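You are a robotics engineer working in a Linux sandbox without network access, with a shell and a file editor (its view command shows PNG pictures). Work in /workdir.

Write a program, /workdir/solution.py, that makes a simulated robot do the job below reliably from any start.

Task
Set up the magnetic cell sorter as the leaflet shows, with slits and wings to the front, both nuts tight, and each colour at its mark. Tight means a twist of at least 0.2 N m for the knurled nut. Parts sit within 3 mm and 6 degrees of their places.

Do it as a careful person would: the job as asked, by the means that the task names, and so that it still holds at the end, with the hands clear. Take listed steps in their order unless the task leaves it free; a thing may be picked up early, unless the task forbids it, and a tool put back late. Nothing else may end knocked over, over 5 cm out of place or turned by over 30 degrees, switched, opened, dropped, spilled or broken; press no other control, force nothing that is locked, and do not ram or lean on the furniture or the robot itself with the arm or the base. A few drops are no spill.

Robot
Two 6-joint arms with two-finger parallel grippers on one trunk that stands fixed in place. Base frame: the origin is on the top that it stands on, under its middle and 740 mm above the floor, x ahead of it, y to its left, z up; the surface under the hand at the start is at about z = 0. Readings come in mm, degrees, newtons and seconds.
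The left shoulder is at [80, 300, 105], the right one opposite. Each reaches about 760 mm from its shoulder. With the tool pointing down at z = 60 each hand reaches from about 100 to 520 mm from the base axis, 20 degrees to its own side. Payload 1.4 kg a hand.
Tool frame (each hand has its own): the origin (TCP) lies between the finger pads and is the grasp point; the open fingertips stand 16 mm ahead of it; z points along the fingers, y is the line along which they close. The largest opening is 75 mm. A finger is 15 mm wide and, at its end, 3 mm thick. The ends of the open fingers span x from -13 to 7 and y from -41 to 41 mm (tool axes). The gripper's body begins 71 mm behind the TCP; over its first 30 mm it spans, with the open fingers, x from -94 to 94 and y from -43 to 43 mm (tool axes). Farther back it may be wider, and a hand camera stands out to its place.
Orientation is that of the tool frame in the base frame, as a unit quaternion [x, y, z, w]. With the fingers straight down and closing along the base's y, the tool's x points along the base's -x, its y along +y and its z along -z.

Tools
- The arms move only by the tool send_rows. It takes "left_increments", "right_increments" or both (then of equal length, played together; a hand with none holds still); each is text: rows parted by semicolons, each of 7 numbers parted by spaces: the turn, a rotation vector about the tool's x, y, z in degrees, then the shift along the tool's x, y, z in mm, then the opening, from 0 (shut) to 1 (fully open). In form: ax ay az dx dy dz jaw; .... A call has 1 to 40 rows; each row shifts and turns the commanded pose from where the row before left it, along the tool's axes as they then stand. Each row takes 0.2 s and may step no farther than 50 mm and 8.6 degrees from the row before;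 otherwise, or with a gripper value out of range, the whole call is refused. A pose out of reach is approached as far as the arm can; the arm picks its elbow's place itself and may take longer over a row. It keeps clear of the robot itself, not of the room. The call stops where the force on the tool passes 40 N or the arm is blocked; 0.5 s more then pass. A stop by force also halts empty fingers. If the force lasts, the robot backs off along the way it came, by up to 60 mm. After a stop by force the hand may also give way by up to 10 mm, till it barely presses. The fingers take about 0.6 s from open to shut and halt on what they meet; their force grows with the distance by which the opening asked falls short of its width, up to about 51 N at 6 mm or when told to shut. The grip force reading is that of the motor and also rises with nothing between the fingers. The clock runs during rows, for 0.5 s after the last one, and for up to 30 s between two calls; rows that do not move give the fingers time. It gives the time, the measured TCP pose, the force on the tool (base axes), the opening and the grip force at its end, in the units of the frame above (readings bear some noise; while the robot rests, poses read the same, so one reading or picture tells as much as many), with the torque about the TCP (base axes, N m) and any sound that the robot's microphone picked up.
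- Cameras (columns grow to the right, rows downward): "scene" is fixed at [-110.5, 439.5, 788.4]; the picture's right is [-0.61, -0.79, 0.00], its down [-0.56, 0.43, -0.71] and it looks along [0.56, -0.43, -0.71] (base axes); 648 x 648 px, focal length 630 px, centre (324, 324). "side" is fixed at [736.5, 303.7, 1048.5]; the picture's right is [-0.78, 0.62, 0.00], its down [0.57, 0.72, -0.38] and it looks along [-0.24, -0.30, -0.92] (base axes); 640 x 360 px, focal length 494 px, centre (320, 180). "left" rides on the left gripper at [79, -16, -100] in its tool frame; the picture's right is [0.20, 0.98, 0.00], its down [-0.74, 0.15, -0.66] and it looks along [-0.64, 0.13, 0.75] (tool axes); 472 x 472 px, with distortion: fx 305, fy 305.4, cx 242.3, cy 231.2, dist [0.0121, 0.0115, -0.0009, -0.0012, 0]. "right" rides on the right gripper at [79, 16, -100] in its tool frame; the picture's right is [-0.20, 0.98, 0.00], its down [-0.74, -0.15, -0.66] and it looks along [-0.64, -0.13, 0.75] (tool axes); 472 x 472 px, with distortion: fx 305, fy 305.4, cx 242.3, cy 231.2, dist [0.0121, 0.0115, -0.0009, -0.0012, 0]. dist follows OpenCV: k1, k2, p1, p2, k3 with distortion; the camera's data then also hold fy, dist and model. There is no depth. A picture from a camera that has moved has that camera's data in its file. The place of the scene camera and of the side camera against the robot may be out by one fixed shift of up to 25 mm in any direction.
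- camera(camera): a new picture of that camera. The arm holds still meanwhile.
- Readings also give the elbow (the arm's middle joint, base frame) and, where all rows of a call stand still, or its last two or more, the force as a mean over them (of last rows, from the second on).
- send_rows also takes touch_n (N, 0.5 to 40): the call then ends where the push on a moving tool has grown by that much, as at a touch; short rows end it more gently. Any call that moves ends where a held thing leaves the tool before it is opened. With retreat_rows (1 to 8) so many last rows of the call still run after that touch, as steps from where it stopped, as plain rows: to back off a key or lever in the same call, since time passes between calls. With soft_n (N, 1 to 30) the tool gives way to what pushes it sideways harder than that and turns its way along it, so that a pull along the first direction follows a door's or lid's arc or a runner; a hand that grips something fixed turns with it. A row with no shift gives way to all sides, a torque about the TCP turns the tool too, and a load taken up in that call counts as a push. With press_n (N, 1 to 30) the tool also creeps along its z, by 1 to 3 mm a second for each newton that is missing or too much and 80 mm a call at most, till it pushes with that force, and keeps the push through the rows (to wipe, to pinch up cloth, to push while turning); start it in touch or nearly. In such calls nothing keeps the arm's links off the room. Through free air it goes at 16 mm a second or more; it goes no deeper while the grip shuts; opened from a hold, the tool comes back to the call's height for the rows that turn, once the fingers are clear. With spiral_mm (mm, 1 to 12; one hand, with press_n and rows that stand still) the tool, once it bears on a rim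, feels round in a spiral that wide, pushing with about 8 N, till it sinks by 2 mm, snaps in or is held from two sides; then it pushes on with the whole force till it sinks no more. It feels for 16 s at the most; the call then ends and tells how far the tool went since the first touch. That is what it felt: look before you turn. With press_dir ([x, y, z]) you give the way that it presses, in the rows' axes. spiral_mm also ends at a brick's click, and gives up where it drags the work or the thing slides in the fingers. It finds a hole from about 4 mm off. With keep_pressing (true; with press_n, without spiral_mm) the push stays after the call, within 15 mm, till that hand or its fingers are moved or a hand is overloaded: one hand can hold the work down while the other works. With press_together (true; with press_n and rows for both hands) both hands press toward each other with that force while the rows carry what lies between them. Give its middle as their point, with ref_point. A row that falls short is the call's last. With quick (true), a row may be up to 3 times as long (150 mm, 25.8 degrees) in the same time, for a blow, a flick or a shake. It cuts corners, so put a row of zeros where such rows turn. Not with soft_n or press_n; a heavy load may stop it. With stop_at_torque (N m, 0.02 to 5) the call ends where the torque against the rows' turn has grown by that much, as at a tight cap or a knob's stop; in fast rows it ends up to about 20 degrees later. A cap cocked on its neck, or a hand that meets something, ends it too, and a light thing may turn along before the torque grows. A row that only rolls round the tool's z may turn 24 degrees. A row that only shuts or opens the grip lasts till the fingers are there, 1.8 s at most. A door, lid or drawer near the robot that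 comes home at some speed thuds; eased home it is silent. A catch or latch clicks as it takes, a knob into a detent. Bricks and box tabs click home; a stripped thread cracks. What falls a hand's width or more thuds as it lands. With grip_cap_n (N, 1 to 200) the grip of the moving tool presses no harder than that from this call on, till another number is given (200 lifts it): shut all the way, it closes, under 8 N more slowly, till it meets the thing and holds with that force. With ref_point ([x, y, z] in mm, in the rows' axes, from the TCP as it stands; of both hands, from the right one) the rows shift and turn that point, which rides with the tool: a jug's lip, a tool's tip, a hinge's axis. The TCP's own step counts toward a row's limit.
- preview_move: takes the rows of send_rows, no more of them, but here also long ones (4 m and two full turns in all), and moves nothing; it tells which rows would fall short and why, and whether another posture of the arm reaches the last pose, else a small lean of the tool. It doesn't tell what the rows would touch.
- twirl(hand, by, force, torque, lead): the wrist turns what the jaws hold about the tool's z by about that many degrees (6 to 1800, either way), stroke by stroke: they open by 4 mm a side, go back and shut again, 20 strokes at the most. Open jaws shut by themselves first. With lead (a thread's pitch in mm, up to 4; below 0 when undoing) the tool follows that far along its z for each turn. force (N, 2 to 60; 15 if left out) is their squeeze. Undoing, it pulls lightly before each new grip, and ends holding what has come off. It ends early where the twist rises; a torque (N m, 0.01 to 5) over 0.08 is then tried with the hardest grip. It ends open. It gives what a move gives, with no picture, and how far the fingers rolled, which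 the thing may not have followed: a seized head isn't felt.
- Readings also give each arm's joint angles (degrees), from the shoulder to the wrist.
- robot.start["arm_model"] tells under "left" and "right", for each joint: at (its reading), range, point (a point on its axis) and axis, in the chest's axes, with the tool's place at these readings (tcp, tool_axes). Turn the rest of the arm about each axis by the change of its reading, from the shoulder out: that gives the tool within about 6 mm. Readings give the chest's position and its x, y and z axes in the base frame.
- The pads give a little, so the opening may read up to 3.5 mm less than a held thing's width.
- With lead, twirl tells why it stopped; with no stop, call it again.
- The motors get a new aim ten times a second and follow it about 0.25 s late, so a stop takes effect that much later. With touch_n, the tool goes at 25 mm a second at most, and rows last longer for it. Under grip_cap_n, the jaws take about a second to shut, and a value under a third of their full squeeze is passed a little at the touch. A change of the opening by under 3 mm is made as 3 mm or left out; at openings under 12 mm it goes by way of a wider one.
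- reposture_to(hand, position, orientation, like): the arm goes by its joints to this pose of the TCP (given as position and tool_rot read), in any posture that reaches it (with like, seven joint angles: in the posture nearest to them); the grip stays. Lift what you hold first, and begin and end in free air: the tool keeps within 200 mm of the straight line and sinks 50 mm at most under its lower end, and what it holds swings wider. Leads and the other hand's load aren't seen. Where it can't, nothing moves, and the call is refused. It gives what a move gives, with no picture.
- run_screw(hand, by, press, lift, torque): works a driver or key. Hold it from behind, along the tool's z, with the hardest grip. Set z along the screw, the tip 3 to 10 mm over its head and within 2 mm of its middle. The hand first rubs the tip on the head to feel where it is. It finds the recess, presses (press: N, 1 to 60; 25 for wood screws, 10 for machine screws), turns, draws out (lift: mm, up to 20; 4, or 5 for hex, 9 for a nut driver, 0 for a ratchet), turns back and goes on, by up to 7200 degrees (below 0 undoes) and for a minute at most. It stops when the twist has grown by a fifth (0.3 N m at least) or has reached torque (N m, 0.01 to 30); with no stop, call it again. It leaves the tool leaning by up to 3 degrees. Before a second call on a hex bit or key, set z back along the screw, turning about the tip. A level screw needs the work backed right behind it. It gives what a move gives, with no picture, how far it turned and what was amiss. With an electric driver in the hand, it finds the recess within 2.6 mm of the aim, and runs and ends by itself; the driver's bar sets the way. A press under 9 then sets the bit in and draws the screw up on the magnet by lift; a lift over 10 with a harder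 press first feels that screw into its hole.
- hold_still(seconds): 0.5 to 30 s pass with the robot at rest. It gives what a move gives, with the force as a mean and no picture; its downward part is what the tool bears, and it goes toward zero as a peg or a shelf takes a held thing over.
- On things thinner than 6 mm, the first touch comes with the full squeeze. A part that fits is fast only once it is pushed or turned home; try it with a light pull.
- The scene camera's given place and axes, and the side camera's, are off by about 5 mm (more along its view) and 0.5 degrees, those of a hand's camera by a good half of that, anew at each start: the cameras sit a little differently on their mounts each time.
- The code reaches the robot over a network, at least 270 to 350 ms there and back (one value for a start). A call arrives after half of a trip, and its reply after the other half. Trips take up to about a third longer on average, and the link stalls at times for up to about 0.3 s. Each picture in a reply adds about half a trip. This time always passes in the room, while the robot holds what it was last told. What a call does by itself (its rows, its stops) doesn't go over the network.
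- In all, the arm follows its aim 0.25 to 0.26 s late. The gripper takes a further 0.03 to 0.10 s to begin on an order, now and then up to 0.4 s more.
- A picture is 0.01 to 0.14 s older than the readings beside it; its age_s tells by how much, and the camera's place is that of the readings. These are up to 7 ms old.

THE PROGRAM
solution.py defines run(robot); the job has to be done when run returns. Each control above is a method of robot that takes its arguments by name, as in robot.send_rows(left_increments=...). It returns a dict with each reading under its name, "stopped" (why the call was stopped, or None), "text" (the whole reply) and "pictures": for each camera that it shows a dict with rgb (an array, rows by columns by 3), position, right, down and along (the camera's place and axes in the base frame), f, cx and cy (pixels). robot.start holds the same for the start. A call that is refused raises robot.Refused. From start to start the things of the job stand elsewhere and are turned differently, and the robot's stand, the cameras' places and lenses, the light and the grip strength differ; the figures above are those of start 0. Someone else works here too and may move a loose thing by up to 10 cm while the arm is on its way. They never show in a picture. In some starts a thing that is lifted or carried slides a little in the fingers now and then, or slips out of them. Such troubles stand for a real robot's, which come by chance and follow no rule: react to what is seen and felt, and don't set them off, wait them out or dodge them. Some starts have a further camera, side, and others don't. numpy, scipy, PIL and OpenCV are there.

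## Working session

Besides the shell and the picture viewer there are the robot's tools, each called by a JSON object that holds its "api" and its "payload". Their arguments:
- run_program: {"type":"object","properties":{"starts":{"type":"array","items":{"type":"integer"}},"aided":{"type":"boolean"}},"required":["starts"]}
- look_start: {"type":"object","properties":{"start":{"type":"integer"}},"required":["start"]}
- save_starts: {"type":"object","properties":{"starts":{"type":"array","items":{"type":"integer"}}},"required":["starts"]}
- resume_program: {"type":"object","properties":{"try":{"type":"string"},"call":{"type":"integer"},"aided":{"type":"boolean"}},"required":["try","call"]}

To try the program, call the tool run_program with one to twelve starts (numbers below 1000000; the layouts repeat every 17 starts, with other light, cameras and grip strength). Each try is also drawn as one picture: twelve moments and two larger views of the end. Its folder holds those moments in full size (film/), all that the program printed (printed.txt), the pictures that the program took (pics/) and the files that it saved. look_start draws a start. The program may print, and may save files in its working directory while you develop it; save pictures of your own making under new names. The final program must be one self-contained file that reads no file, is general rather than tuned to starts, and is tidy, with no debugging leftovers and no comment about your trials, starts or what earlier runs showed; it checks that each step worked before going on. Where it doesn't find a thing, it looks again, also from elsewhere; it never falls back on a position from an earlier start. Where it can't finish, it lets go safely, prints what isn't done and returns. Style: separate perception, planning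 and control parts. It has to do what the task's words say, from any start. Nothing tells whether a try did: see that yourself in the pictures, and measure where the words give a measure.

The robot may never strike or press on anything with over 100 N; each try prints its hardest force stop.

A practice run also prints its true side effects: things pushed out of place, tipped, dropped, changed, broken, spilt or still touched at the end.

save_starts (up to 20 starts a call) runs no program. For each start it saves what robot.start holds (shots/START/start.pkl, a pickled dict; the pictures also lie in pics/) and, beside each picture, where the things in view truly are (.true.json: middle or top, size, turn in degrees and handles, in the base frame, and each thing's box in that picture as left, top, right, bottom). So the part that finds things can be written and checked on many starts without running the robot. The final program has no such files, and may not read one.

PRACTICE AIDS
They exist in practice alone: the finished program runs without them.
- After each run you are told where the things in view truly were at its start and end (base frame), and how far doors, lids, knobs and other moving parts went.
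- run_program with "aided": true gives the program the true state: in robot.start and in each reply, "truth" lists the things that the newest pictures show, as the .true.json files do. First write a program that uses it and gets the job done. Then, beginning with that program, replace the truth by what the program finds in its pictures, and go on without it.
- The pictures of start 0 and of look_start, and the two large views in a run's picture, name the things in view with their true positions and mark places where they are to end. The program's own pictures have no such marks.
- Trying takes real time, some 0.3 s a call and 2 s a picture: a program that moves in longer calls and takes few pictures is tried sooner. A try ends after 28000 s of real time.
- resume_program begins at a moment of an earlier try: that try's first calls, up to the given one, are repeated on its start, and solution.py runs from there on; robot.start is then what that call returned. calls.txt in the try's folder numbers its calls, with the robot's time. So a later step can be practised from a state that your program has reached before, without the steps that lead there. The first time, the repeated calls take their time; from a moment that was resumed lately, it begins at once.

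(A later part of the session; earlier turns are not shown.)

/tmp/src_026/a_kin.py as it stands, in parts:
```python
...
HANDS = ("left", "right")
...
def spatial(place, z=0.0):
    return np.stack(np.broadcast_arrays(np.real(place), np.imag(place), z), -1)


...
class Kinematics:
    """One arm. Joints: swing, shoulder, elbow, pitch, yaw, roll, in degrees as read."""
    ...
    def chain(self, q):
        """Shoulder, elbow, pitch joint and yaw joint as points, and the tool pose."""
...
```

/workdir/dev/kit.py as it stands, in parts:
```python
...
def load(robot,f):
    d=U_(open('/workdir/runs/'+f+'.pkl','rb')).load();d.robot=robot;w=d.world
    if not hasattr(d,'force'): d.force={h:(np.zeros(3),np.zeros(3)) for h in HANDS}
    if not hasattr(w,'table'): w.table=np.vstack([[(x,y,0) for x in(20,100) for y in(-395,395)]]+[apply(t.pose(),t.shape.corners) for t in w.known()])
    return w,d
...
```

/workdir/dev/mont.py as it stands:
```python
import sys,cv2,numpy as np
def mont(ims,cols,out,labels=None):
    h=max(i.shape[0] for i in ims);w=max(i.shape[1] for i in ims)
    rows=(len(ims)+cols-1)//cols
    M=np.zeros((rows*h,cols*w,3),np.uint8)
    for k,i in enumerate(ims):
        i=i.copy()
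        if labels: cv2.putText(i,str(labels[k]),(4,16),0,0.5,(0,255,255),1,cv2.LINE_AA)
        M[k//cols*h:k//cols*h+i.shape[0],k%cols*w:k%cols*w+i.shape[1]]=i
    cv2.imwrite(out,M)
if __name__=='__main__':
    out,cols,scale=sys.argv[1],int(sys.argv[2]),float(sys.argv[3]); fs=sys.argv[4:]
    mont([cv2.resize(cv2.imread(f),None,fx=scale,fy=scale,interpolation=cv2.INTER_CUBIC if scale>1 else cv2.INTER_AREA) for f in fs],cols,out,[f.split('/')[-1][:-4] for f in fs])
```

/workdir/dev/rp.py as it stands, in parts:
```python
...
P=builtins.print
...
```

```bash
cd /workdir && cat > /tmp/g4.py <<'EOF'
exec(open('/workdir/dev/rp.py').read())
from scipy.spatial.distance import cdist
rows=pickle.load(open('/tmp/rows.pkl','rb'))
ok=[r for r in rows if r[5] is None];bad=[r for r in rows if r[5] in ('5','4, 5') and 'body' in r[6]]
g=np.stack(np.meshgrid(np.arange(-100,200,10.),np.arange(-400,60,10.),np.arange(-60,200,10.),indexing='ij'),-1).reshape(-1,3).astype(np.float32)
To=np.array([r[3] for r in ok]);Tb=np.array([r[3] for r in bad])
pts=[(x,y,z) for x in (-90,-44,0,44,86) for y in (0,40,75) for z in (15,-30,-70,-110)]
left=np.ones(len(bad),bool)
E=[]
def D(T,p): return np.minimum(*[cdist(g,T[:,:3,:3]@(np.array(p,float)*(1,s,1))+T[:,:3,3]) for s in (1,-1)])
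for p in pts:
    free=D(To,p).min(1);E.append((p,free,D(Tb,p)<free[:,None]))
for _ in range(6):
    best=max(((e[2][:,left].sum(1).max(),i) for i,e in enumerate(E)));p,free,hit=E[best[1]];k=hit[:,left].sum(1).argmax()
    P(p,g[k],'free %.0f'%free[k],'explains',best[0],'of',left.sum(),Counter(r[0] for r,e,l in zip(bad,hit[k],left) if e and l));left&=~hit[k]
# picture: heading/tilt dependence
for hand in HANDS:
    P(hand)
    for r in sorted([r for r in rows if r[0]==hand and r[4][2]<4 and 50<r[4][0]<82 and r[5] in (None,'5','4, 5')],key=lambda r:r[5] is None)[-26:]:
        P('  ',r[5],r[7],r[1],r[4].round(),r[2].round(),'yawjoint',Kinematics(hand).chain(r[2])[3].round())
EOF
OMP_NUM_THREADS=1 python /tmp/g4.py
```

```text
(0, 40, 15) [  60. -230.   10.] free 48 explains 122 of 201 Counter({'left': 71, 'right': 51})
(0, 40, -30) [  50. -250.   60.] free 75 explains 21 of 79 Counter({'right': 14, 'left': 7})
(0, 40, 15) [  90. -220.   30.] free 25 explains 17 of 58 Counter({'left': 11, 'right': 6})
(-44, 75, 15) [  30. -290.   30.] free 73 explains 11 of 41 Counter({'left': 11})
(0, 40, 15) [  60. -200.   40.] free 22 explains 9 of 30 Counter({'left': 5, 'right': 4})
(0, 75, -70) [  40. -260.   40.] free 87 explains 6 of 21 Counter({'right': 6})
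left
   5 9.0 0 [  67. -154.    3.] [74. 37. 89. 36. 57. 30.] yawjoint [ 178. -117.  149.]
   4, 5 19.0 37 [  54. -185.    3.] [77. 49. 67. 63. 67. 93.] yawjoint [ 163. -155.  152.]
   5 19.0 0 [  67. -154.    3.] [77. 40. 80. 48. 66. 29.] yawjoint [ 159. -137.  165.]
   5 25.0 0 [  60. -160.    3.] [ 75.  24. 123. -11.  62.  64.] yawjoint [155. -48. 118.]
   4, 5 5.0 37 [  68. -147.    3.] [78. 42. 75. 63. 77. 88.] yawjoint [ 151. -132.  170.]
   4, 5 20.0 0 [  64. -201.    3.] [ 82.  29. 103.   9.  61. -31.] yawjoint [ 121. -113.  158.]
   5 29.0 0 [  57. -168.    3.] [ 77.  24. 119.  -4.  66.  65.] yawjoint [145. -62. 129.]
   5 33.0 0 [  82. -188.    3.] [ 78.  30. 101.  20.  77.  68.] yawjoint [ 147. -103.  157.]
   5 39.0 37 [  79. -152.    3.] [ 79.  41.  75.  62.  55. -86.] yawjoint [ 147. -135.  176.]
   4, 5 21.0 0 [  60. -192.    3.] [78. 48. 66. 63. 70. 98.] yawjoint [ 157. -158.  159.]
   4, 5 10.0 37 [  73. -170.    3.] [ 79.  33.  91.  35.  53. -58.] yawjoint [ 144. -118.  168.]
   5 27.0 0 [  61. -165.    3.] [ 73.  29. 113.   1.  53.  52.] yawjoint [176. -74. 119.]
   5 27.0 0 [  73. -172.    3.] [ 76.  23. 122.  -7.  71.  71.] yawjoint [146. -54. 129.]
   5 30.0 0 [  78. -161.    3.] [ 73.  31. 101.  21.  60.  45.] yawjoint [181. -93. 144.]
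   5 35.0 0 [  77. -166.    3.] [76. 33. 94. 31. 67. 46.] yawjoint [ 166. -112.  158.]
   4, 5 11.0 37 [  50. -164.    3.] [ 81.  26. 107.  14.  53. -43.] yawjoint [124. -90. 158.]
   4, 5 19.0 0 [  71. -175.    3.] [78. 46. 68. 65. 77. 95.] yawjoint [ 152. -151.  170.]
   4, 5 12.0 37 [  62. -150.    3.] [78. 45. 71. 66. 73. 83.] yawjoint [ 157. -141.  164.]
   4, 5 13.0 37 [  66. -181.    3.] [ 80.  30.  98.  22.  56. -45.] yawjoint [ 133. -112.  164.]
   5 40.0 0 [  58. -163.    3.] [81. 34. 89. 40. 80. 60.] yawjoint [ 123. -122.  173.]
   5 30.0 0 [  80. -147.    3.] [  75.   50.   63.   79.   46. -106.] yawjoint [ 178. -141.  162.]
   5 38.0 0 [  53. -169.    3.] [82. 30. 96. 32. 79. 66.] yawjoint [ 119. -111.  168.]
   5 29.0 0 [  75. -192.    3.] [ 79.  25. 116.  -2.  79.  77.] yawjoint [132. -75. 137.]
   None 0 37 [  76. -163.    3.] [ 80.  22. 115.   3.  61. -29.] yawjoint [129. -71. 157.]
   None 0 0 [  65. -147.    3.] [ 74.  22. 124.  -6.  62.  61.] yawjoint [158. -40. 125.]
   None 0 0 [  64. -154.    3.] [ 75.  27. 110.  12.  62.  52.] yawjoint [163. -75. 140.]
right
   4, 5 21.0 37 [  74. -190.    3.] [ 60.  -8. 142.  59.  83.  27.] yawjoint [ 152. -141.  166.]
   4, 5 18.0 0 [  58. -159.    3.] [ 76. -21. 147.  54.  90.  54.] yawjoint [ 100. -146.  185.]
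   5 37.0 0 [  61. -154.    3.] [ 97. -37. 153.  48. 106.  46.] yawjoint [  44. -174.  188.]
   5 35.0 0 [  72. -176.    3.] [ 77.  11. 129.  73.  98.  78.] yawjoint [113. -74. 154.]
   4, 5 13.0 0 [  67. -168.    3.] [ 75. -20. 146.  55.  91.  41.] yawjoint [ 102. -142.  185.]
   4, 5 10.0 37 [  72. -177.    3.] [ 76. -25. 148.  54.  92.  33.] yawjoint [  96. -154.  187.]
   4, 5 16.0 37 [  67. -167.    3.] [ 64.  -5. 140.  58.  81.  35.] yawjoint [ 147. -124.  166.]
   5 33.0 0 [  69. -193.    3.] [ 70.   5. 135.  68.  70. -57.] yawjoint [ 134. -103.  153.]
   5 35.0 0 [  73. -166.    3.] [ 72.  12. 128.  74.  95.  83.] yawjoint [132. -72. 154.]
   None 0 0 [  77. -147.    3.] [ 54.   2. 137.  70.  79. 110.] yawjoint [ 178. -138.  160.]
   None 0 0 [  65. -151.    3.] [ 64.  16. 126.  66.  76.  23.] yawjoint [170. -70. 135.]
   None 0 37 [  78. -177.    3.] [ 65.   3. 135.  62.  83.  19.] yawjoint [ 152. -103.  157.]
   None 0 37 [  80. -156.    3.] [ 71. -16. 143.  53.  90.  38.] yawjoint [ 118. -132.  184.]
   None 0 0 [  52. -146.    3.] [ 77.  -2. 135.  65.  91.  88.] yawjoint [106. -99. 176.]
```

```bash
cd /workdir && wc -l src/*.py && ls runs | tail -15
```

```text
   221 src/a_kin.py
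   166 src/b_shape.py
   166 src/c_parts.py
   114 src/d_picture.py
   549 src/e_world.py
   398 src/f_find.py
   178 src/g_room.py
   253 src/h_grips.py
   131 src/i_rake.py
   277 src/j_stand.py
    62 src/k_vantage.py
   191 src/m_drive.py
   185 src/n_move.py
   337 src/o_handle.py
   287 src/p_job.py
  3515 total
024_start33
025_start0
026_start34
026_start35
026_start36
026_start38
026_start39
026_start40
026_start41
026_start43
026_start44
026_start46
026_start48
026_start49
027_start0
```

```bash
cd /workdir && cat src/p_job.py
```

```text
# ------------------------------------------------------------------ the job

SUPPORTS = {"tube": "rack", "column": "bar", "strainer": "column"}


class Job:
    """Takes the leaflet's steps in their order; each action is chosen afresh from what is known of the table."""

    MOST_STEPS, MOST_TROUBLES, MOST_ASIDES = 200, 10, 4

    def __init__(self, robot):
        self.world = World(robot.start)
        self.drive = Driver(robot, self.world)
        self.mover = Mover(self.drive)
        self.scout = Scout(self.mover)
        self.handler = Handler(self.scout)
        self.tightener = Tightener(self.handler)
        self.setbacks = Trouble, robot.Refused, ArithmeticError, AttributeError, LookupError, TypeError, ValueError, cv2.error
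        self.filled, self.tight, self.refused, self.asides, self.put_off = {}, set(), set(), Counter(), Counter()
        self.fitness, self.arranged_for, self.surveyed, self.checked = None, None, False, False

    # -- what is done, and what is next

    def open_slots(self):
        """The (kind, index) of the seats that are not done; of one kind, those farthest from the arms come first."""
        def distance(slot):
            place = planar(apply(self.world.stand.pose(), seat_on_stand(*slot)[:3, 3]))
            return min(abs(place - arm.root()) for arm in self.world.arms.values())

        slots = [(kind, i) for kind in ORDER for i in range(SEATS[kind])]
        slots = [s for s in slots if not self.occupant(s) or (s[0] == "nut" and self.occupant(s) not in self.tight)]
        return sorted(slots, key=lambda s: (ORDER.index(s[0]), self.put_off[s], -distance(s) if self.world.stand.known else 0))

    def occupant(self, slot):
        thing = self.filled.get(slot)
        return thing if thing is not None and thing.seated else None

    def seat(self, slot):
        """The support of a slot, and the seat's pose on it."""
        kind, index = slot
        if kind not in SUPPORTS:
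            return self.world.stand, seat_on_stand(*slot)
        below = SUPPORTS[kind], index if kind == "strainer" else 0
        return self.filled[below], inv(seat_on_stand(*below)) @ seat_on_stand(*slot)

    def suits(self, thing, slot):
        return thing.kind == slot[0] and not thing.seated and thing.colour in (None, self.world.stand.shape.order[slot[1]])

    def loose(self):
        return [t for t in self.world.known() if t.kind in ORDER and t.parent is None]

    def note_seated(self, thing, slot):
        self.filled = {s: t for s, t in self.filled.items() if t is not thing}
        self.filled[slot], thing.seated, thing.misses = thing, True, 0
        self.tight.discard(thing)
        self.put_off.clear()

    # -- making room

    def rake(self, thing):
        pull = Raker(self.world, thing).best()
        if pull:
            print(f"Drawing the {thing.name} nearer.")
            self.handler.rake(thing, pull)
            self.find(thing)
            start, end, now = (planar(T[:3, 3]) for T in (pull.track[0], pull.track[-1], thing.pose()))
            if abs(now - start) < 0.3 * abs(end - start):
                self.handler.blame()
        return pull is not None

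    def set_aside(self, part, reserved, stand_at):
        """Move a loose part out of the reserved places, to where it can be taken when its turn comes."""
        world = self.world
        self.asides[part] += 1
        if self.asides[part] > self.MOST_ASIDES:
            return False
        gone = [t for t in self.loose() if ORDER.index(t.kind) < ORDER.index(part.kind)]
        later = Room(world, [part, world.stand, *gone], built(world, stand_at, part.kind))
        index = world.stand.shape.order.index(part.colour) if part.colour else 0
        planner = Planner(world, part, reserved=reserved, later=later)
        move = planner.first_takes and planner.detour(stand_at @ seat_on_stand(part.kind, index))
        if not move:
            return not planner.first_takes and self.rake(part)
        print(f"Setting the {part.name} aside.")
        self.handler.pick(move.hand, part, move.grip)
        self.handler.lay(move.hand, part, move.goal)
        return True

    def arrange(self):
        """One action toward having all parts within reach and the stand where all its seats are; False if none is needed."""
        world = self.world
        for part in self.loose():
            if not Planner(world, part, [world.stand, *self.loose()]).first_takes and self.rake(part):
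                return True
        self.fitness = self.fitness or Fitness(world)
        shift = StandPlanner(world, self.fitness).best()
        reserved = [(world.stand.shape, T) for tow in shift.tows for T in tow.track]
        if any(self.set_aside(part, reserved, shift.goal) for part in shift.in_the_way):
            return True
        if not shift.tows or not Room(world, [world.stand]).lets_pass(world.stand.shape, shift.tows[0].track):
            return False
        print("Moving the stand.")
        self.handler.tow(shift.tows[0])
        self.find(world.stand)
        return True

    def unblock(self, thing, goal):
        """Move what keeps a part from being taken to its seat, or draw the part nearer."""
        world = self.world
        if thing.parent is None and not Planner(world, thing).first_takes and self.rake(thing):
            return True
        ends = np.array([thing.middle(), goal[:3, 3]])
        near = sorted((t for t in self.loose() if t is not thing), key=lambda t: t.shape.distance(apply(inv(t.pose()), ends)).min())
        for count in range(1, min(len(near), 4) + 1):
            planner = Planner(world, thing, near[:count])
            if planner.best(goal) or (thing.parent is None and not planner.first_takes and Raker(world, thing, planner.now).best()):
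                zone = Shape()
                zone.drum(0, 0, 0, 1.0, 110.0)
                reserved = [(zone, pose(p=point * (1, 1, 0))) for point in (*ends, near[count - 1].middle())]
                return any(self.set_aside(part, reserved, world.stand.pose()) for part in near[count - 1::-1])
        return thing.parent is None and self.rake(thing)

    # -- fitting parts

    def fetch(self, slot):
        """Take a part for a slot; where one grip does not do, lay it down to be taken again."""
        support, seat = self.seat(slot)
        goal, parts = support.pose() @ seat, [t for t in self.world.known() if self.suits(t, slot)]
        moves = [(Planner(self.world, part).best(goal), part) for part in parts]
        move, part = min(((m, p) for m, p in moves if m), key=lambda r: r[0].cost, default=(None, None))
        if move is None:
            if not any(self.unblock(part, goal) for part in parts):
                self.put_off[slot] += 1
                raise Trouble(f"no {slot[0]} can be brought to its seat")
            return
        print(f"Taking the {part.name}." if move.final else f"Laying the {part.name} down for another grip.")
        self.handler.pick(move.hand, part, move.grip)
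        if not move.final:
            self.handler.put_down(move.hand, part, move.support, move.goal)

    def deliver(self, hand, thing, slot):
        """Put the held part into its seat or, where that cannot be done from this grip, back."""
        support, seat = self.seat(slot)
        cost, turn = rate(self.world.arms[hand], thing.kind, support.pose() @ seat, Grips(inv(thing.local)[None], np.zeros(1)),
                          rise_for(thing.kind), Room(self.world), grace=3.0)
        if not self.suits(thing, slot) or not np.isfinite(cost[0]) or thing in self.refused:
            self.refused.discard(thing)
            print(f"Putting the {thing.name} back.")
            return self.stow(hand)
        if thing.kind == "nut":
            view = self.tightener.start(hand, thing, seat)
        else:
            view = self.handler.insert(hand, thing, support, seat, symmetries(thing.kind)[turn[0]], HANDLING[thing.kind].depth)
        if view is None:
            self.refused.add(thing)
            raise Trouble(f"the {thing.name} does not go into its seat")
        self.note_seated(thing, slot)
        if not self.scout.confirm(thing, view):
            raise Missed(thing)

    def check(self):
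        """Look the sorter over from several sides; what does not show in its seat is marked to be looked for."""
        views = list(self.scout.round_about(apply(self.world.stand.pose(), (0.0, 0.0, 110.0)), 240.0, 3, 100.0))
        for thing in self.filled.values():
            verdicts = [view.verdict.get(thing) for view in views]
            thing.misses = 3 if verdicts.count(False) > verdicts.count(True) else 0
        self.checked = True

    # -- when things go wrong

    def find(self, thing, near=None, guesses=()):
        if not self.scout.locate(thing, near, guesses):
            thing.misses = -3
            print(f"The {thing.name} does not show.")

    def let_go_of(self, hand, thing):
        """A part has slipped out: it may have fallen back to where it came from, or into its seat."""
        near, slots = thing.middle() * (1, 1, 0) + 15.0 * UP, [s for s in self.open_slots()[:1] if self.suits(thing, s)]
        seats = [self.seat(slot) for slot in slots]
        thing.parent = thing.local = None
        self.handler.unload(hand)
        self.free(hand)
        self.find(thing, near, [thing.origin, *seats])
        if seats and thing.parent is seats[0][0]:
            self.note_seated(thing, slots[0])

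    def free(self, hand):
        """Take a hand back into free air, with its fingers open unless they hold a part."""
        arm = self.world.arms[hand]
        if self.world.held_by(hand):
            up = self.drive.reachable(hand, [shifted(arm.pose(), z * UP) for z in (50.0, 25.0)], 1.0)
            self.drive.line(hand, up[:1] or [arm.pose()])
            return
        self.handler.unload(hand)
        if self.drive.opening[hand] == 0.0:
            self.drive.jaws(hand, arm.width + 14.0)
        self.mover.withdraw(hand)

    def recover(self, trouble):
        print(f"Trouble: {trouble}.")
        self.handler.blame()
        for hand in HANDS:
            if self.mover.emptied(hand):
                self.let_go_of(hand, self.world.held_by(hand))
                return
        hand = self.mover.busy
        if hand:
            self.mover.wait(other_than(hand), self.world.arms[hand].true_joints()[None])
            self.free(hand)
        suspect = trouble.thing if isinstance(trouble, Missed) else self.handler.touched
        if suspect is not None and not suspect.held:
            self.find(suspect)

    # -- the whole

    def step(self):
        """Do the next thing that the job needs; False when nothing is left."""
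        world = self.world
        if not self.surveyed:
            self.surveyed = bool(self.scout.survey())
            return True
        for thing in world.things:
            if (thing.misses >= 2 + thing.seated and not thing.held) or (not thing.known and thing.misses >= 0):
                self.find(thing)
        slots = self.open_slots()
        if not slots:
            done = self.checked
            if not done:
                self.check()
            return not done
        if not world.stand.known:
            raise Trouble("the stand does not show")
        self.checked, slot = False, slots[0]
        holding = [hand for hand in HANDS if world.held_by(hand)]
        if holding:
            self.deliver(holding[0], world.held_by(holding[0]), slot)
        elif self.occupant(slot):
            print("Tightening the nut.")
            self.tightener.tighten(self.occupant(slot), seat_on_stand(*slot))
            self.tight.add(self.occupant(slot))
        elif not any(t.seated for t in world.things) and not self.is_arranged():
            self.arranged_for = None if self.arrange() else world.stand.pose()
        else:
            self.fetch(slot)
        return True

    def is_arranged(self):
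        return self.arranged_for is not None and np.abs(untwist(inv(self.arranged_for) @ self.world.stand.pose())).max() < 8.0

    def work(self):
        troubles, trouble, left = 0, None, None
        for _ in range(self.MOST_STEPS):
            try:
                if trouble is not None:
                    self.recover(trouble)
                trouble = None
                if not self.step():
                    return
            except self.setbacks as error:
                trouble, count = error, len(self.open_slots())
                troubles, left = troubles + 1 if count == left else 1, count
                if troubles > self.MOST_TROUBLES:
                    print(f"Giving up: {error}.")
                    return

    def stow(self, hand):
        thing = self.world.held_by(hand)
        if thing is not None:
            self.handler.put_down(hand, thing, *thing.origin)

    def finish(self):
        """Put down what is held, take both hands clear, and tell what is not done."""
        for hand, action in product(HANDS, (self.stow, self.mover.rest)):
            try:
                action(hand)
            except self.setbacks as error:
                print(f"Trouble: {error}.")
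        left = [f"{kind} {index + 1}" for kind, index in self.open_slots()]
        print("Not done: " + ", ".join(left) + "." if left else "The sorter is set up.")


def run(robot):
    job = Job(robot)
    job.work()
    job.finish()
```

```bash
cd /workdir && cat src/g_room.py src/h_grips.py
```

```text
# ------------------------------------------------------- planning: free room

@lru_cache(maxsize=None)
def hand_points(hand, width):
    """Points on the fingers, the rail and the camera's cube (tool frame), each with a radius that fills the gaps."""
    solids, fingers, rail = gripper_shape(width).solids, Shape(), Shape()
    for k in (0, 2):
        fingers.hull(solids[k][0])
    for k in (1, 3, 4):
        rail.hull(solids[k][0])
    side = 1.0 if hand == "right" else -1.0
    axes = unit([(-0.2 * side, 0.98, 0), (-0.74, -0.15 * side, -0.66), (-0.64, -0.13 * side, 0.75)])
    cube = np.mgrid[-1:2, -1:2, -1:2].reshape(3, -1).T @ (11.5 * axes) + (86, 17.5 * side, -108)
    rod = np.linspace((-10, 2 * side, -133), (76, 16 * side, -110), 7)[:, None] + [(0, -6, 5), (0, 6, 5)]
    fine, coarse = fingers.skin(7.0), np.vstack([rail.skin(14.0), cube, rod.reshape(-1, 3)])
    return np.vstack([fine, coarse]), np.repeat([0.0, 5.0], [len(fine), len(coarse)])


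class Room:
    """A map of how high things stand on the table, which tells how near a posture of an arm comes to them."""

    CELL, CORNER, CELLS = 2.0, np.array([-200.0, -800.0]), (620, 720)
    LEVELS = np.array([2.0, 4.0, 8.0, 14.0, 22.0, 34.0, 46.0, 58.0, 70.0])
    FAR, OWN, APART = 22.0, 9.0, np.repeat([12.0, 20.0], [2, 20])

    def __init__(self, world, without=(), reserved=()):
        self.world = world
        self.height = np.full(self.CELLS, -100.0, np.float32)
        standing = [(t.shape, t.pose()) for t in world.known() if t not in without and not t.held]
        for shape, T in [(trunk_shape(), np.eye(4)), *standing, *reserved]:
            self.paint(shape, T)
        self.fence = ConvexHull(world.ground[:, :2]).equations
        maps, grown = [self.height], 0.0
        for level in self.LEVELS:
            n = int(round((level - grown) / self.CELL))
            y, x = np.ogrid[-n:n + 1, -n:n + 1]
            maps.append(cv2.dilate(maps[-1], (x * x + y * y <= n * n + 0.6 * n).astype(np.uint8)))
            grown = level
        self.maps = np.stack(maps, -1)

    def cell(self, P):
        at = ((P[..., :2] - self.CORNER) / self.CELL + 0.5).astype(int)
        return at[..., 0].clip(0, self.CELLS[0] - 1), at[..., 1].clip(0, self.CELLS[1] - 1)

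    def paint(self, shape, T):
        for corners, planes in shape.solids:
            P, normals = apply(T, corners), planes[:, :3] @ T[:3, :3].T
            (i0, j0), (i1, j1) = self.cell(P.min(0)), self.cell(P.max(0))
            xy = np.stack(np.mgrid[i0:i1 + 1, j0:j1 + 1], -1) * self.CELL + self.CORNER
            rest = 0.5 - (xy @ normals[:, :2].T + planes[:, 3] - normals @ T[:3, 3])
            up = normals[:, 2] >= 0
            z = rest / np.where(up, normals[:, 2] + 1e-6, normals[:, 2] - 1e-6)
            top, bottom = z[..., up].min(-1), np.where(up, P[:, 2].min(), z).max(-1)
            part = self.height[i0:i1 + 1, j0:j1 + 1]
            np.maximum(part, np.where(top >= bottom, top, -100.0), out=part)

    def gaps(self, P, radii=0.0, levels=slice(0, 7)):
        """The least gap between each list of spheres and the things."""
        above = P[..., 2:] - self.maps[self.cell(P)][..., levels]
        return (np.minimum(above, np.append(0.0, self.LEVELS)[levels]).max(-1) - radii).min(-1)

    def lets_pass(self, shape, track):
        """Whether a shape that slides along a track comes no nearer to the things than it starts, or than 4 mm."""
        gaps = self.gaps(carry(track, shape.skin(10.0) * (1, 1, 0)))
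        return bool((gaps >= min(gaps[0], 4.0)).all())

    def clearance(self, hand, q, width, cargo=None, floor=0.0, alone=False):
        """The least gap, FAR at most, between the arm in each posture and anything else.

        `cargo` are points of a held thing in the tool frame; `floor` is added to gaps to the bare table;
        with `alone` the other arm is taken to make way.
        """
        arm, other = self.world.arms[hand], self.world.arms[other_than(hand)]
        radii = arm.kin.RADII
        balls, T = arm.kin.spheres(q)
        balls, (points, girth) = apply(arm.foot, balls), hand_points(hand, int(width))
        if cargo is not None:
            points, girth = np.vstack([points, cargo]), np.append(girth, np.full(len(cargo), 2.0))
        points = carry(arm.foot @ T, points)
        limb = balls[..., arm.kin.LIMB, :]
        gap = np.minimum(self.gaps(points, girth), self.gaps(limb, radii[arm.kin.LIMB], slice(5, None)))
        gap = np.minimum(gap, np.minimum(points[..., 2].min(-1) + floor, (limb[..., 2] - radii[arm.kin.LIMB]).min(-1)))
        beyond = (balls[..., :2] @ self.fence[:, :2].T + self.fence[:, 2]).max(-1) + radii
        gap = np.minimum(gap, self.FAR - beyond.max(-1))
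        theirs = apply(other.foot, other.kin.spheres(other.true_joints())[0])[:2 if alone else None]
        wide = (radii + self.APART)[:len(theirs)]
        gap = np.minimum(gap, self.between(balls, radii, theirs, wide))
        own, front = balls[..., arm.kin.STATIC, :], arm.kin.WRIST_ON
        gap = np.minimum(gap, self.between(balls[..., front, :], radii[front], own, radii[arm.kin.STATIC] + self.OWN))
        if cargo is not None:
            some = points[..., -len(cargo)::len(cargo) // 25 + 1, :]
            gap = np.minimum(gap, self.between(some, np.zeros(1), theirs, wide))
            gap = np.minimum(gap, self.between(some, np.zeros(1), own, radii[arm.kin.STATIC]))
        return np.minimum(gap, self.FAR)

    @staticmethod
    def between(A, a, B, b):
        apart = np.linalg.norm(A[..., :, None, :] - B[..., None, :, :], axis=-1)
        return (apart - a[:, None] - b).min((-1, -2))


class Router:
    """Finds a way for an arm through free room, as corners of a path in joint angles."""

    LEVER = np.array([7.0, 7.0, 6.0, 4.0, 3.5, 2.5])
    BACKWARD = np.array([(0, -8, 0, 0, 0, 0), (0, -16, 4, 0, 0, 0), (0, -16, 22, 0, 0, 0), (0, -30, 25, 0, 0, 0),
                         (0, -10, 10, -15, 0, 0), (0, -28, 0, 0, 0, 0), (0, -50, 50, 10, 0, 0), (0, 5, -25, 10, 0, 0),
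                         (0, 0, -15, 0, 0, 0)], float)
    UPWARD = np.array([(0, 30), (0, 70), (0, 120), (-15, 70), (-20, 140), (-35, 190)], float)

    def __init__(self, room, hand, width, cargo=None):
        self.room, self.hand, self.width, self.cargo = room, hand, width, cargo
        self.arm, self.rng = room.world.arms[hand], np.random.default_rng(0)

    def gap(self, q):
        return self.room.clearance(self.hand, q, self.width, self.cargo)

    @classmethod
    def length(cls, a, b):
        return np.linalg.norm((np.asarray(b) - a) * cls.LEVER, axis=-1)

    def free(self, a, b):
        """Whether a straight piece keeps the wanted gap, less near the two ends of the whole way."""
        for step in (45.0, 9.0):
            q = np.linspace(a, b, int(self.length(a, b) / step) + 2)
            least = np.min([gap - 3.0 + 0.12 * self.length(end, q) for end, gap in self.ends], 0)
            if (self.gap(q) < np.minimum(least, self.wanted)).any():
                return False
        return True

    def raised(self, q):
        """Postures with the hand higher or drawn back from where it is at q."""
        T = self.arm.kin.forward(q)
        up = pose(T[:3, :3] @ axis_rot(1, self.UPWARD[:, 0]), T[:3, 3] + self.UPWARD[:, 1:] * UP)
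        return [*(q + self.BACKWARD), *self.arm.kin.inverse(up)[0]]

    def find(self, start, goal):
        """The corners after the start, or None."""
        self.ends = [(q, self.gap(q)) for q in (start, goal)]
        for self.wanted in (18.0, 11.0, 5.0, 3.0):
            way = self.search(start, goal)
            if way is not None:
                return way
        return None

    def search(self, start, goal):
        if self.free(start, goal):
            return [goal]
        nodes = [start, goal] + self.raised(start) + self.raised(goal) + self.raised((start + goal) / 2)
        blocked = {(0, 1)}
        for _ in range(3):
            nodes = np.array(nodes)
            usable = (self.arm.kin.room(nodes) > 3) & (self.gap(nodes) > 3)
            cost = self.length(nodes[:, None], nodes[None]) + 60.0
            cost[2:][~usable[2:]] = cost[:, 2:][:, ~usable[2:]] = np.inf
            checked = set()
            for _ in range(150):
                for i, j in blocked:
                    cost[i, j] = cost[j, i] = np.inf
                before = dijkstra(np.where(np.isfinite(cost), cost, 0), indices=1, return_predecessors=True)[1]
                if before[0] < 0:
                    break
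                way = [0]
                while way[-1] != 1:
                    way.append(before[way[-1]])
                for edge in zip(way, way[1:]):
                    if edge not in checked and not self.free(*nodes[list(edge)]):
                        blocked.add(edge)
                        break
                    checked.add(edge)
                else:
                    return list(nodes[way[1:]])
            share = self.rng.uniform(-0.1, 1.1, (25, 1))
            more = start + share * (goal - start) + self.rng.normal((0, -15, 0, 0, 0, 0), (18, 18, 22, 22, 20, 30), (25, 6))
            nodes = list(nodes) + list(more)
        return None


# ------------------------------------------------------------ planning: grips

class Handling(NamedTuple):
    """How a kind of part is held and fitted."""
    width: float        # between the fingers
    force: float        # squeeze, N
    mass: float         # kg
    heights: tuple      # of the grip points on its upright axis
    depth: float        # how far it goes down once it has met its seat's mouth
    across: float       # how well it must be aimed, in mm and degrees
    turn: float
    push: float = 1.0   # how far below its seat it is aimed, to feel that it is borne


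HANDLING = {
    "rack": Handling(38.0, 200.0, 0.05, (24.0, 31.0), FRAME_TOP - BASE_TOP, 0.8, 0.7),
    "bar": Handling(36.0, 200.0, 0.28, (16.0,), POST_TOP - POST_SHOULDER, 0.6, 0.45),
    "nut": Handling(26.0, 200.0, 0.05, (10.0,), POST_TOP - NUT_START, 0.6, 1.0),
    "tube": Handling(12.0, 20.0, 0.0, (58.0,), RACK_TOP - TUBE_SEAT, 0.6, 1.0),
    "column": Handling(16.0, 20.0, 0.0, (68.0,), COLUMN_NECK, 0.8, 1.2),
    "strainer": Handling(22.0, 14.0, 0.0, (19.0,), STRAINER_NECK, 0.7, 1.2, 7.0),
}
SPARE = 15.0        # how much wider than a part the fingers open to take it
FINGER_END = np.array([(5.8, 0, 15.3), (-7.5, 0, 15.3)])
HAND_ENDS = np.array([(86, 0, -108, 26), (-87, 0, -62, 8), (-45, 0, -62, 8)], float)
TILTS = np.array([-42, -36, -28, -20, -10, 0, 8, 15, 20, 25, 30, 35, 40, 44, 47.0])


def seat_on_stand(kind, index=0):
    """Where a part belongs, in the stand's frame."""
    x, top = slot_x(index), POST_SHOULDER + BAR_TOP
    return pose(p={"rack": (0, SEAT_Y, BASE_TOP), "tube": (x, SEAT_Y, BASE_TOP + TUBE_SEAT),
                   "bar": (0, POST_Y - BAR_HOLE_Y, POST_SHOULDER), "nut": ((2 * index - 1) * POST_X, POST_Y, NUT_START),
                   "column": (x, SEAT_Y, top - COLUMN_NECK),
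                   "strainer": (x, SEAT_Y, top - COLUMN_NECK + COLUMN_TOP - STRAINER_NECK)}[kind])


def rise_for(kind):
    """How high over its seat a part is brought before it goes straight down."""
    return HANDLING[kind].depth + 12.0


def lift_for(thing):
    """How far a part must go straight up to be free."""
    holder = thing.parent
    if holder is None:
        return 30.0
    mouth = apply(holder.pose(), holder.shape.corners)[:, 2].max()
    return float(np.clip(mouth - thing.pose()[2, 3] + 10.0, 30.0, HANDLING[thing.kind].depth + 25.0))


def symmetries(kind):
    """Turns of a part about its upright axis that leave it as it is."""
    return pose(axis_rot(2, np.arange(0, 360, {"rack": 180, "bar": 360, "column": 360}.get(kind, 15))))


def backed(T, distance):
    """Tool poses drawn back from a grip, upward and along the fingers."""
    return shifted(T, distance * unit(UP - T[..., :3, 2]))


class Grips(NamedTuple):
    """Ways to hold a part: tool poses in its frame, each with a cost."""
    poses: np.ndarray
    cost: np.ndarray

    def cheapest(self, extra, count):
        cost = self.cost + extra
        keep = np.argsort(cost)[:min(count, np.isfinite(cost).sum())]
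        return Grips(self.poses[keep], cost[keep]), keep


def grips_for(thing, T, along=(0, -20, 20, -40, 40, -53, 53, -66, 66), tilts=TILTS):
    """The grips with level jaws for a part that rests at a pose; long parts are held at these distances `along`."""
    handling = HANDLING[thing.kind]
    axis = T[:3, 2] if thing.small else T[:3, 0]
    points = [(x, 0, h) for x in ((0,) if thing.small else along) for h in handling.heights]
    if abs(axis[2]) > ERECT:
        headings = yaw_of(T) + (np.arange(0, 360, COLUMN_FACET) if thing.kind == "column" else np.zeros(1))
    else:
        headings = np.degrees(np.arctan2(axis[1], axis[0])) + np.array([0.0, 180.0])
    point, heading, tilt = (a.ravel() for a in np.meshgrid(np.arange(len(points)), headings, tilts))
    local, R = np.array(points, float)[point], tool_rot(heading, tilt)
    tools = pose(R, apply(T, local) - 5.0 * R[:, :, 2])
    lowest = carry(tools, FINGER_END)[..., 2].min(1)
    tools = shifted(tools, -R[:, :, 2] * (np.maximum(T[2, 3] * (axis[2] > ERECT) + 2.5 - lowest, 0) / -R[:, 2, 2])[:, None])
    cost = ((tilt - 15.0) / 40.0) ** 2 + (local[:, 0] / 25.0) ** 2 * (2 * handling.mass + 0.05)
    tools = inv(T) @ tools
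    clear = (thing.shape.distance(carry(tools, HAND_ENDS[:, :3])) > HAND_ENDS[:, 3]).all(1)
    return Grips(tools[clear], (cost + 0.05 * np.abs(local[:, 2] - handling.heights[0]))[clear])


def rate(arm, kind, T, grips, rise, room=None, taking=False, turning=True, grace=0.0):
    """For each grip, the least cost over a part's symmetries at poses T, and which symmetry gives it."""
    handling = HANDLING[kind]
    turned = symmetries(kind)[:None if turning else 1] @ grips.poses[:, None]
    upward = np.einsum("...i,gsij->...gsj", T[..., 2, :3], turned[..., :3, 1:3])
    level = np.nonzero((np.abs(upward[..., 0]) < 0.2) & (upward[..., 1] < 0.0))
    tools = T[level[:-2]] @ turned[level[-2:]]
    between = [] if room is None else [backed(tools, Planner.HOVER) if taking else shifted(tools, (0, 0, rise / 2))]
    q, slack = arm.kin.inverse(inv(arm.foot) @ np.stack([tools, *between, shifted(tools, (0, 0, rise))]))
    slack = slack.min(0) - 20.0 * np.abs(tools[:, 2, 1]) - 14.0 * handling.mass + grace
    fit = slack > 3.5
    cost = (np.where(fit, 4.0 / np.maximum(slack - 2.0, 1e-3), np.inf) + ((q[0, :, 4] - 90) / 60) ** 2 + (q[0, :, 5] / 130) ** 2
            + (np.maximum(48.0 - q[0, :, 2], 0.0) / 12.0) ** 2 + arm.shyness(tools))
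    if room is not None and fit.any():
        opening = handling.width + (SPARE if taking else 9.0)
        gap = room.clearance(arm.hand, q[:, fit], opening, floor=6.0, alone=True).min(0) + grace
        cost[fit] += np.where(gap > 1.9, 8.0 / np.maximum(gap, 1.0), np.inf)
    costs = np.full(upward.shape[:-1], np.inf)
    costs[level] = cost
    if kind == "nut" and T[..., 2, 3].min() > POST_SHOULDER:
        costs += (np.maximum(upward[..., 1] + 0.65, 0.0) / 0.15) ** 2   # a flat hand turns it badly
        costs = maximum_filter1d(costs, 3, mode="wrap")     # on its post, a nut must be free to turn some way
    return costs.min(-1), costs.argmin(-1)


class Move(NamedTuple):
    """One pick and put: the hand, the tool's pose in the part's frame, and where the part goes, on which support."""
    cost: float
    hand: str
    grip: np.ndarray
    goal: np.ndarray
    final: bool
    support: Thing = None


class Planner:
    """Chooses hand and grip to take a part to its seat, by way of the table if one grip does not do.

    `reserved` are (shape, pose) pairs where nothing may be laid down; `later` is the room when the seat is due.
    """

    HOVER, LIFT, DETOUR = 55.0, 30.0, 1.0

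    def __init__(self, world, thing, without=(), reserved=(), later=None):
        self.world, self.thing, self.kind = world, thing, thing.kind
        self.now = Room(world, [thing, *without])
        self.table = Room(world, [thing, *without], reserved) if reserved else self.now
        self.later, self.turns = later or self.table, symmetries(thing.kind)

    def takes(self, T, lift, room):
        """For each hand the grips that can take the part from T, and the symmetries that go with them."""
        grips, found = grips_for(self.thing, T), {}
        for hand, arm in self.world.arms.items():
            cost, turn = rate(arm, self.kind, T, grips, lift, room, True)
            some, keep = grips.cheapest(cost, len(cost))
            if len(keep):
                found[hand] = some, self.turns[turn[keep]]
        return found

    @cached_property
    def first_takes(self):
        return self.takes(self.thing.pose(), lift_for(self.thing), self.now)

    def direct(self, takes, goal, final):
        moves = []
        for hand, (grips, turns) in takes.items():
            rise, room = (rise_for(self.kind), self.later) if final else (self.LIFT, self.table)
            put, turn = rate(self.world.arms[hand], self.kind, goal, grips, rise, room)
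            cost = grips.cost + (2.0 if final else 1.0) * put
            k = cost.argmin()
            moves.append(Move(cost[k], hand, turns[k] @ grips.poses[k], goal @ self.turns[turn[k]] @ inv(turns[k]), final))
        return min((m for m in moves if np.isfinite(m.cost)), key=lambda m: m.cost, default=None)

    def postures(self):
        """How the part can rest on the table, each with the turns that make a difference."""
        found, T = [], self.thing.pose()
        if self.kind not in ("tube", "column"):
            found.append((np.eye(4), np.arange(0, {"bar": 360, "rack": 180}.get(self.kind, 1), 20)))
        if self.thing.small and T[2, 2] < ERECT:
            found.append((shifted(T, -self.thing.middle() * (1, 1, 0)), np.arange(0, 360 if T[2, 2] > -ERECT else 1, 30)))
            if T[2, 2] < -0.3:
                found.append((self.thing.shape.tipped(90.0), np.arange(0, 360, 30)))
        return found

    def free_places(self, posture, yaws):
        """Poses of the part on the bare table, well clear of everything else, each with a cost for crowding."""
        spots = np.mgrid[80:620:30, -620:620:30, 0:1].reshape(3, -1).T
        reach = np.min([np.abs(planar(spots) - arm.root()) for arm in self.world.arms.values()], 0)
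        spots = spots[(self.world.inland(spots) > 0) & (reach < 600.0)]
        places = (pose(axis_rot(2, yaws)[:, None], spots) @ posture).reshape(-1, 4, 4)
        points = carry(places, self.thing.shape.skin(20.0)) * (1, 1, 0)
        free = np.flatnonzero((self.world.inland(points).min(1) > 0) & (self.table.gaps(points) > 13.0))
        free = np.random.default_rng(0).permutation(free)[:450]
        return places[free], 40.0 / self.table.gaps(points[free], levels=slice(None))

    def detour(self, goal):
        """The first move of the cheapest way to the seat over places on the table; its cost is for the whole way.

        The room round a place is only checked once a way leads over it.
        """
        postures = self.postures()
        if not postures:
            return None
        places, crowded = (np.concatenate(some) for some in zip(*(self.free_places(*p) for p in postures)))
        grips = Grips(*(np.concatenate(some) for some in zip(*(grips_for(self.thing, T) for T, _ in postures))))

        def costs(T, rise, room=None, taking=False):
            return np.concatenate([rate(arm, self.kind, T, grips, rise, room, taking)[0] + grips.cost / 2
                                   for arm in self.world.arms.values()], -1)

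        end = 2.0 * costs(goal, rise_for(self.kind), self.later)
        if not len(places) or not np.isfinite(end).any():
            return None
        first = np.min([(rate(self.world.arms[hand], self.kind, places, Grips(some.poses[:60], None), self.LIFT)[0]
                         + some.cost[:60]).min(-1) for hand, (some, _) in self.first_takes.items()], 0)
        take = np.concatenate([costs(some, self.LIFT) for some in np.array_split(places, len(places) // 100 + 1)]) + 1.5
        put, checked, moves = take.copy(), set(), {}
        for _ in range(250):
            to_go, onward = end, np.full(len(end), -1)
            for _ in range(3):
                value = (take + to_go).min(1) + crowded + self.DETOUR
                via = put + value[:, None]
                onward = np.where(via.min(0) < to_go, via.argmin(0), onward)
                to_go = np.minimum(to_go, via.min(0))
            way = [(first + 1.5 * ~np.isin(np.arange(len(places)), list(moves)) + value).argmin()]
            if not np.isfinite(first[way[0]] + value[way[0]]):
                return None
            while len(way) < 4 and onward[(take[way[-1]] + to_go).argmin()] >= 0:
                way.append(onward[(take[way[-1]] + to_go).argmin()])
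            if way[0] not in moves:
                moves[way[0]] = self.direct(self.first_takes, places[way[0]], False)
                first[way[0]] = moves[way[0]].cost if moves[way[0]] else np.inf
            elif checked.issuperset(way):
                return moves[way[0]]._replace(cost=first[way[0]] + value[way[0]])
            for k in set(way) - checked if moves[way[0]] else ():
                take[k], put[k] = costs(places[k], self.LIFT, self.later, True), costs(places[k], self.LIFT, self.table)
                checked.add(k)
        return None

    def by_holder(self, goal):
        """A move to a free slot of the part's holder from which it can go to its seat; its cost is for both."""
        holder, moves = self.world.column_holder if self.kind == "column" else self.world.tube_holder, []
        taken = [t.local[0, 3] for t in self.world.known() if t.parent is holder]
        for slot in [holder_slot(self.kind, i) for i in range(4 if holder.known else 0)]:
            if all(abs(x - slot[0, 3]) > 10.0 for x in taken):
                first = self.direct(self.first_takes, holder.pose() @ slot, True)
                second = first and self.direct(self.takes(first.goal, rise_for(self.kind), self.now), goal, True)
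                if second:
                    moves.append(Move(first.cost / 2 + second.cost + self.DETOUR, first.hand, first.grip, slot, False, holder))
        return min(moves, key=lambda m: m.cost, default=None)

    def best(self, goal):
        """The next move toward the seat, or None."""
        move = self.direct(self.first_takes, goal, True)
        if self.first_takes and (move is None or move.cost > 13.0):
            first = (self.kind in HOLDER_FLOOR and self.by_holder(goal)) or self.detour(goal)
            if first is not None and (move is None or first.cost < move.cost):
                return first
        return move
```

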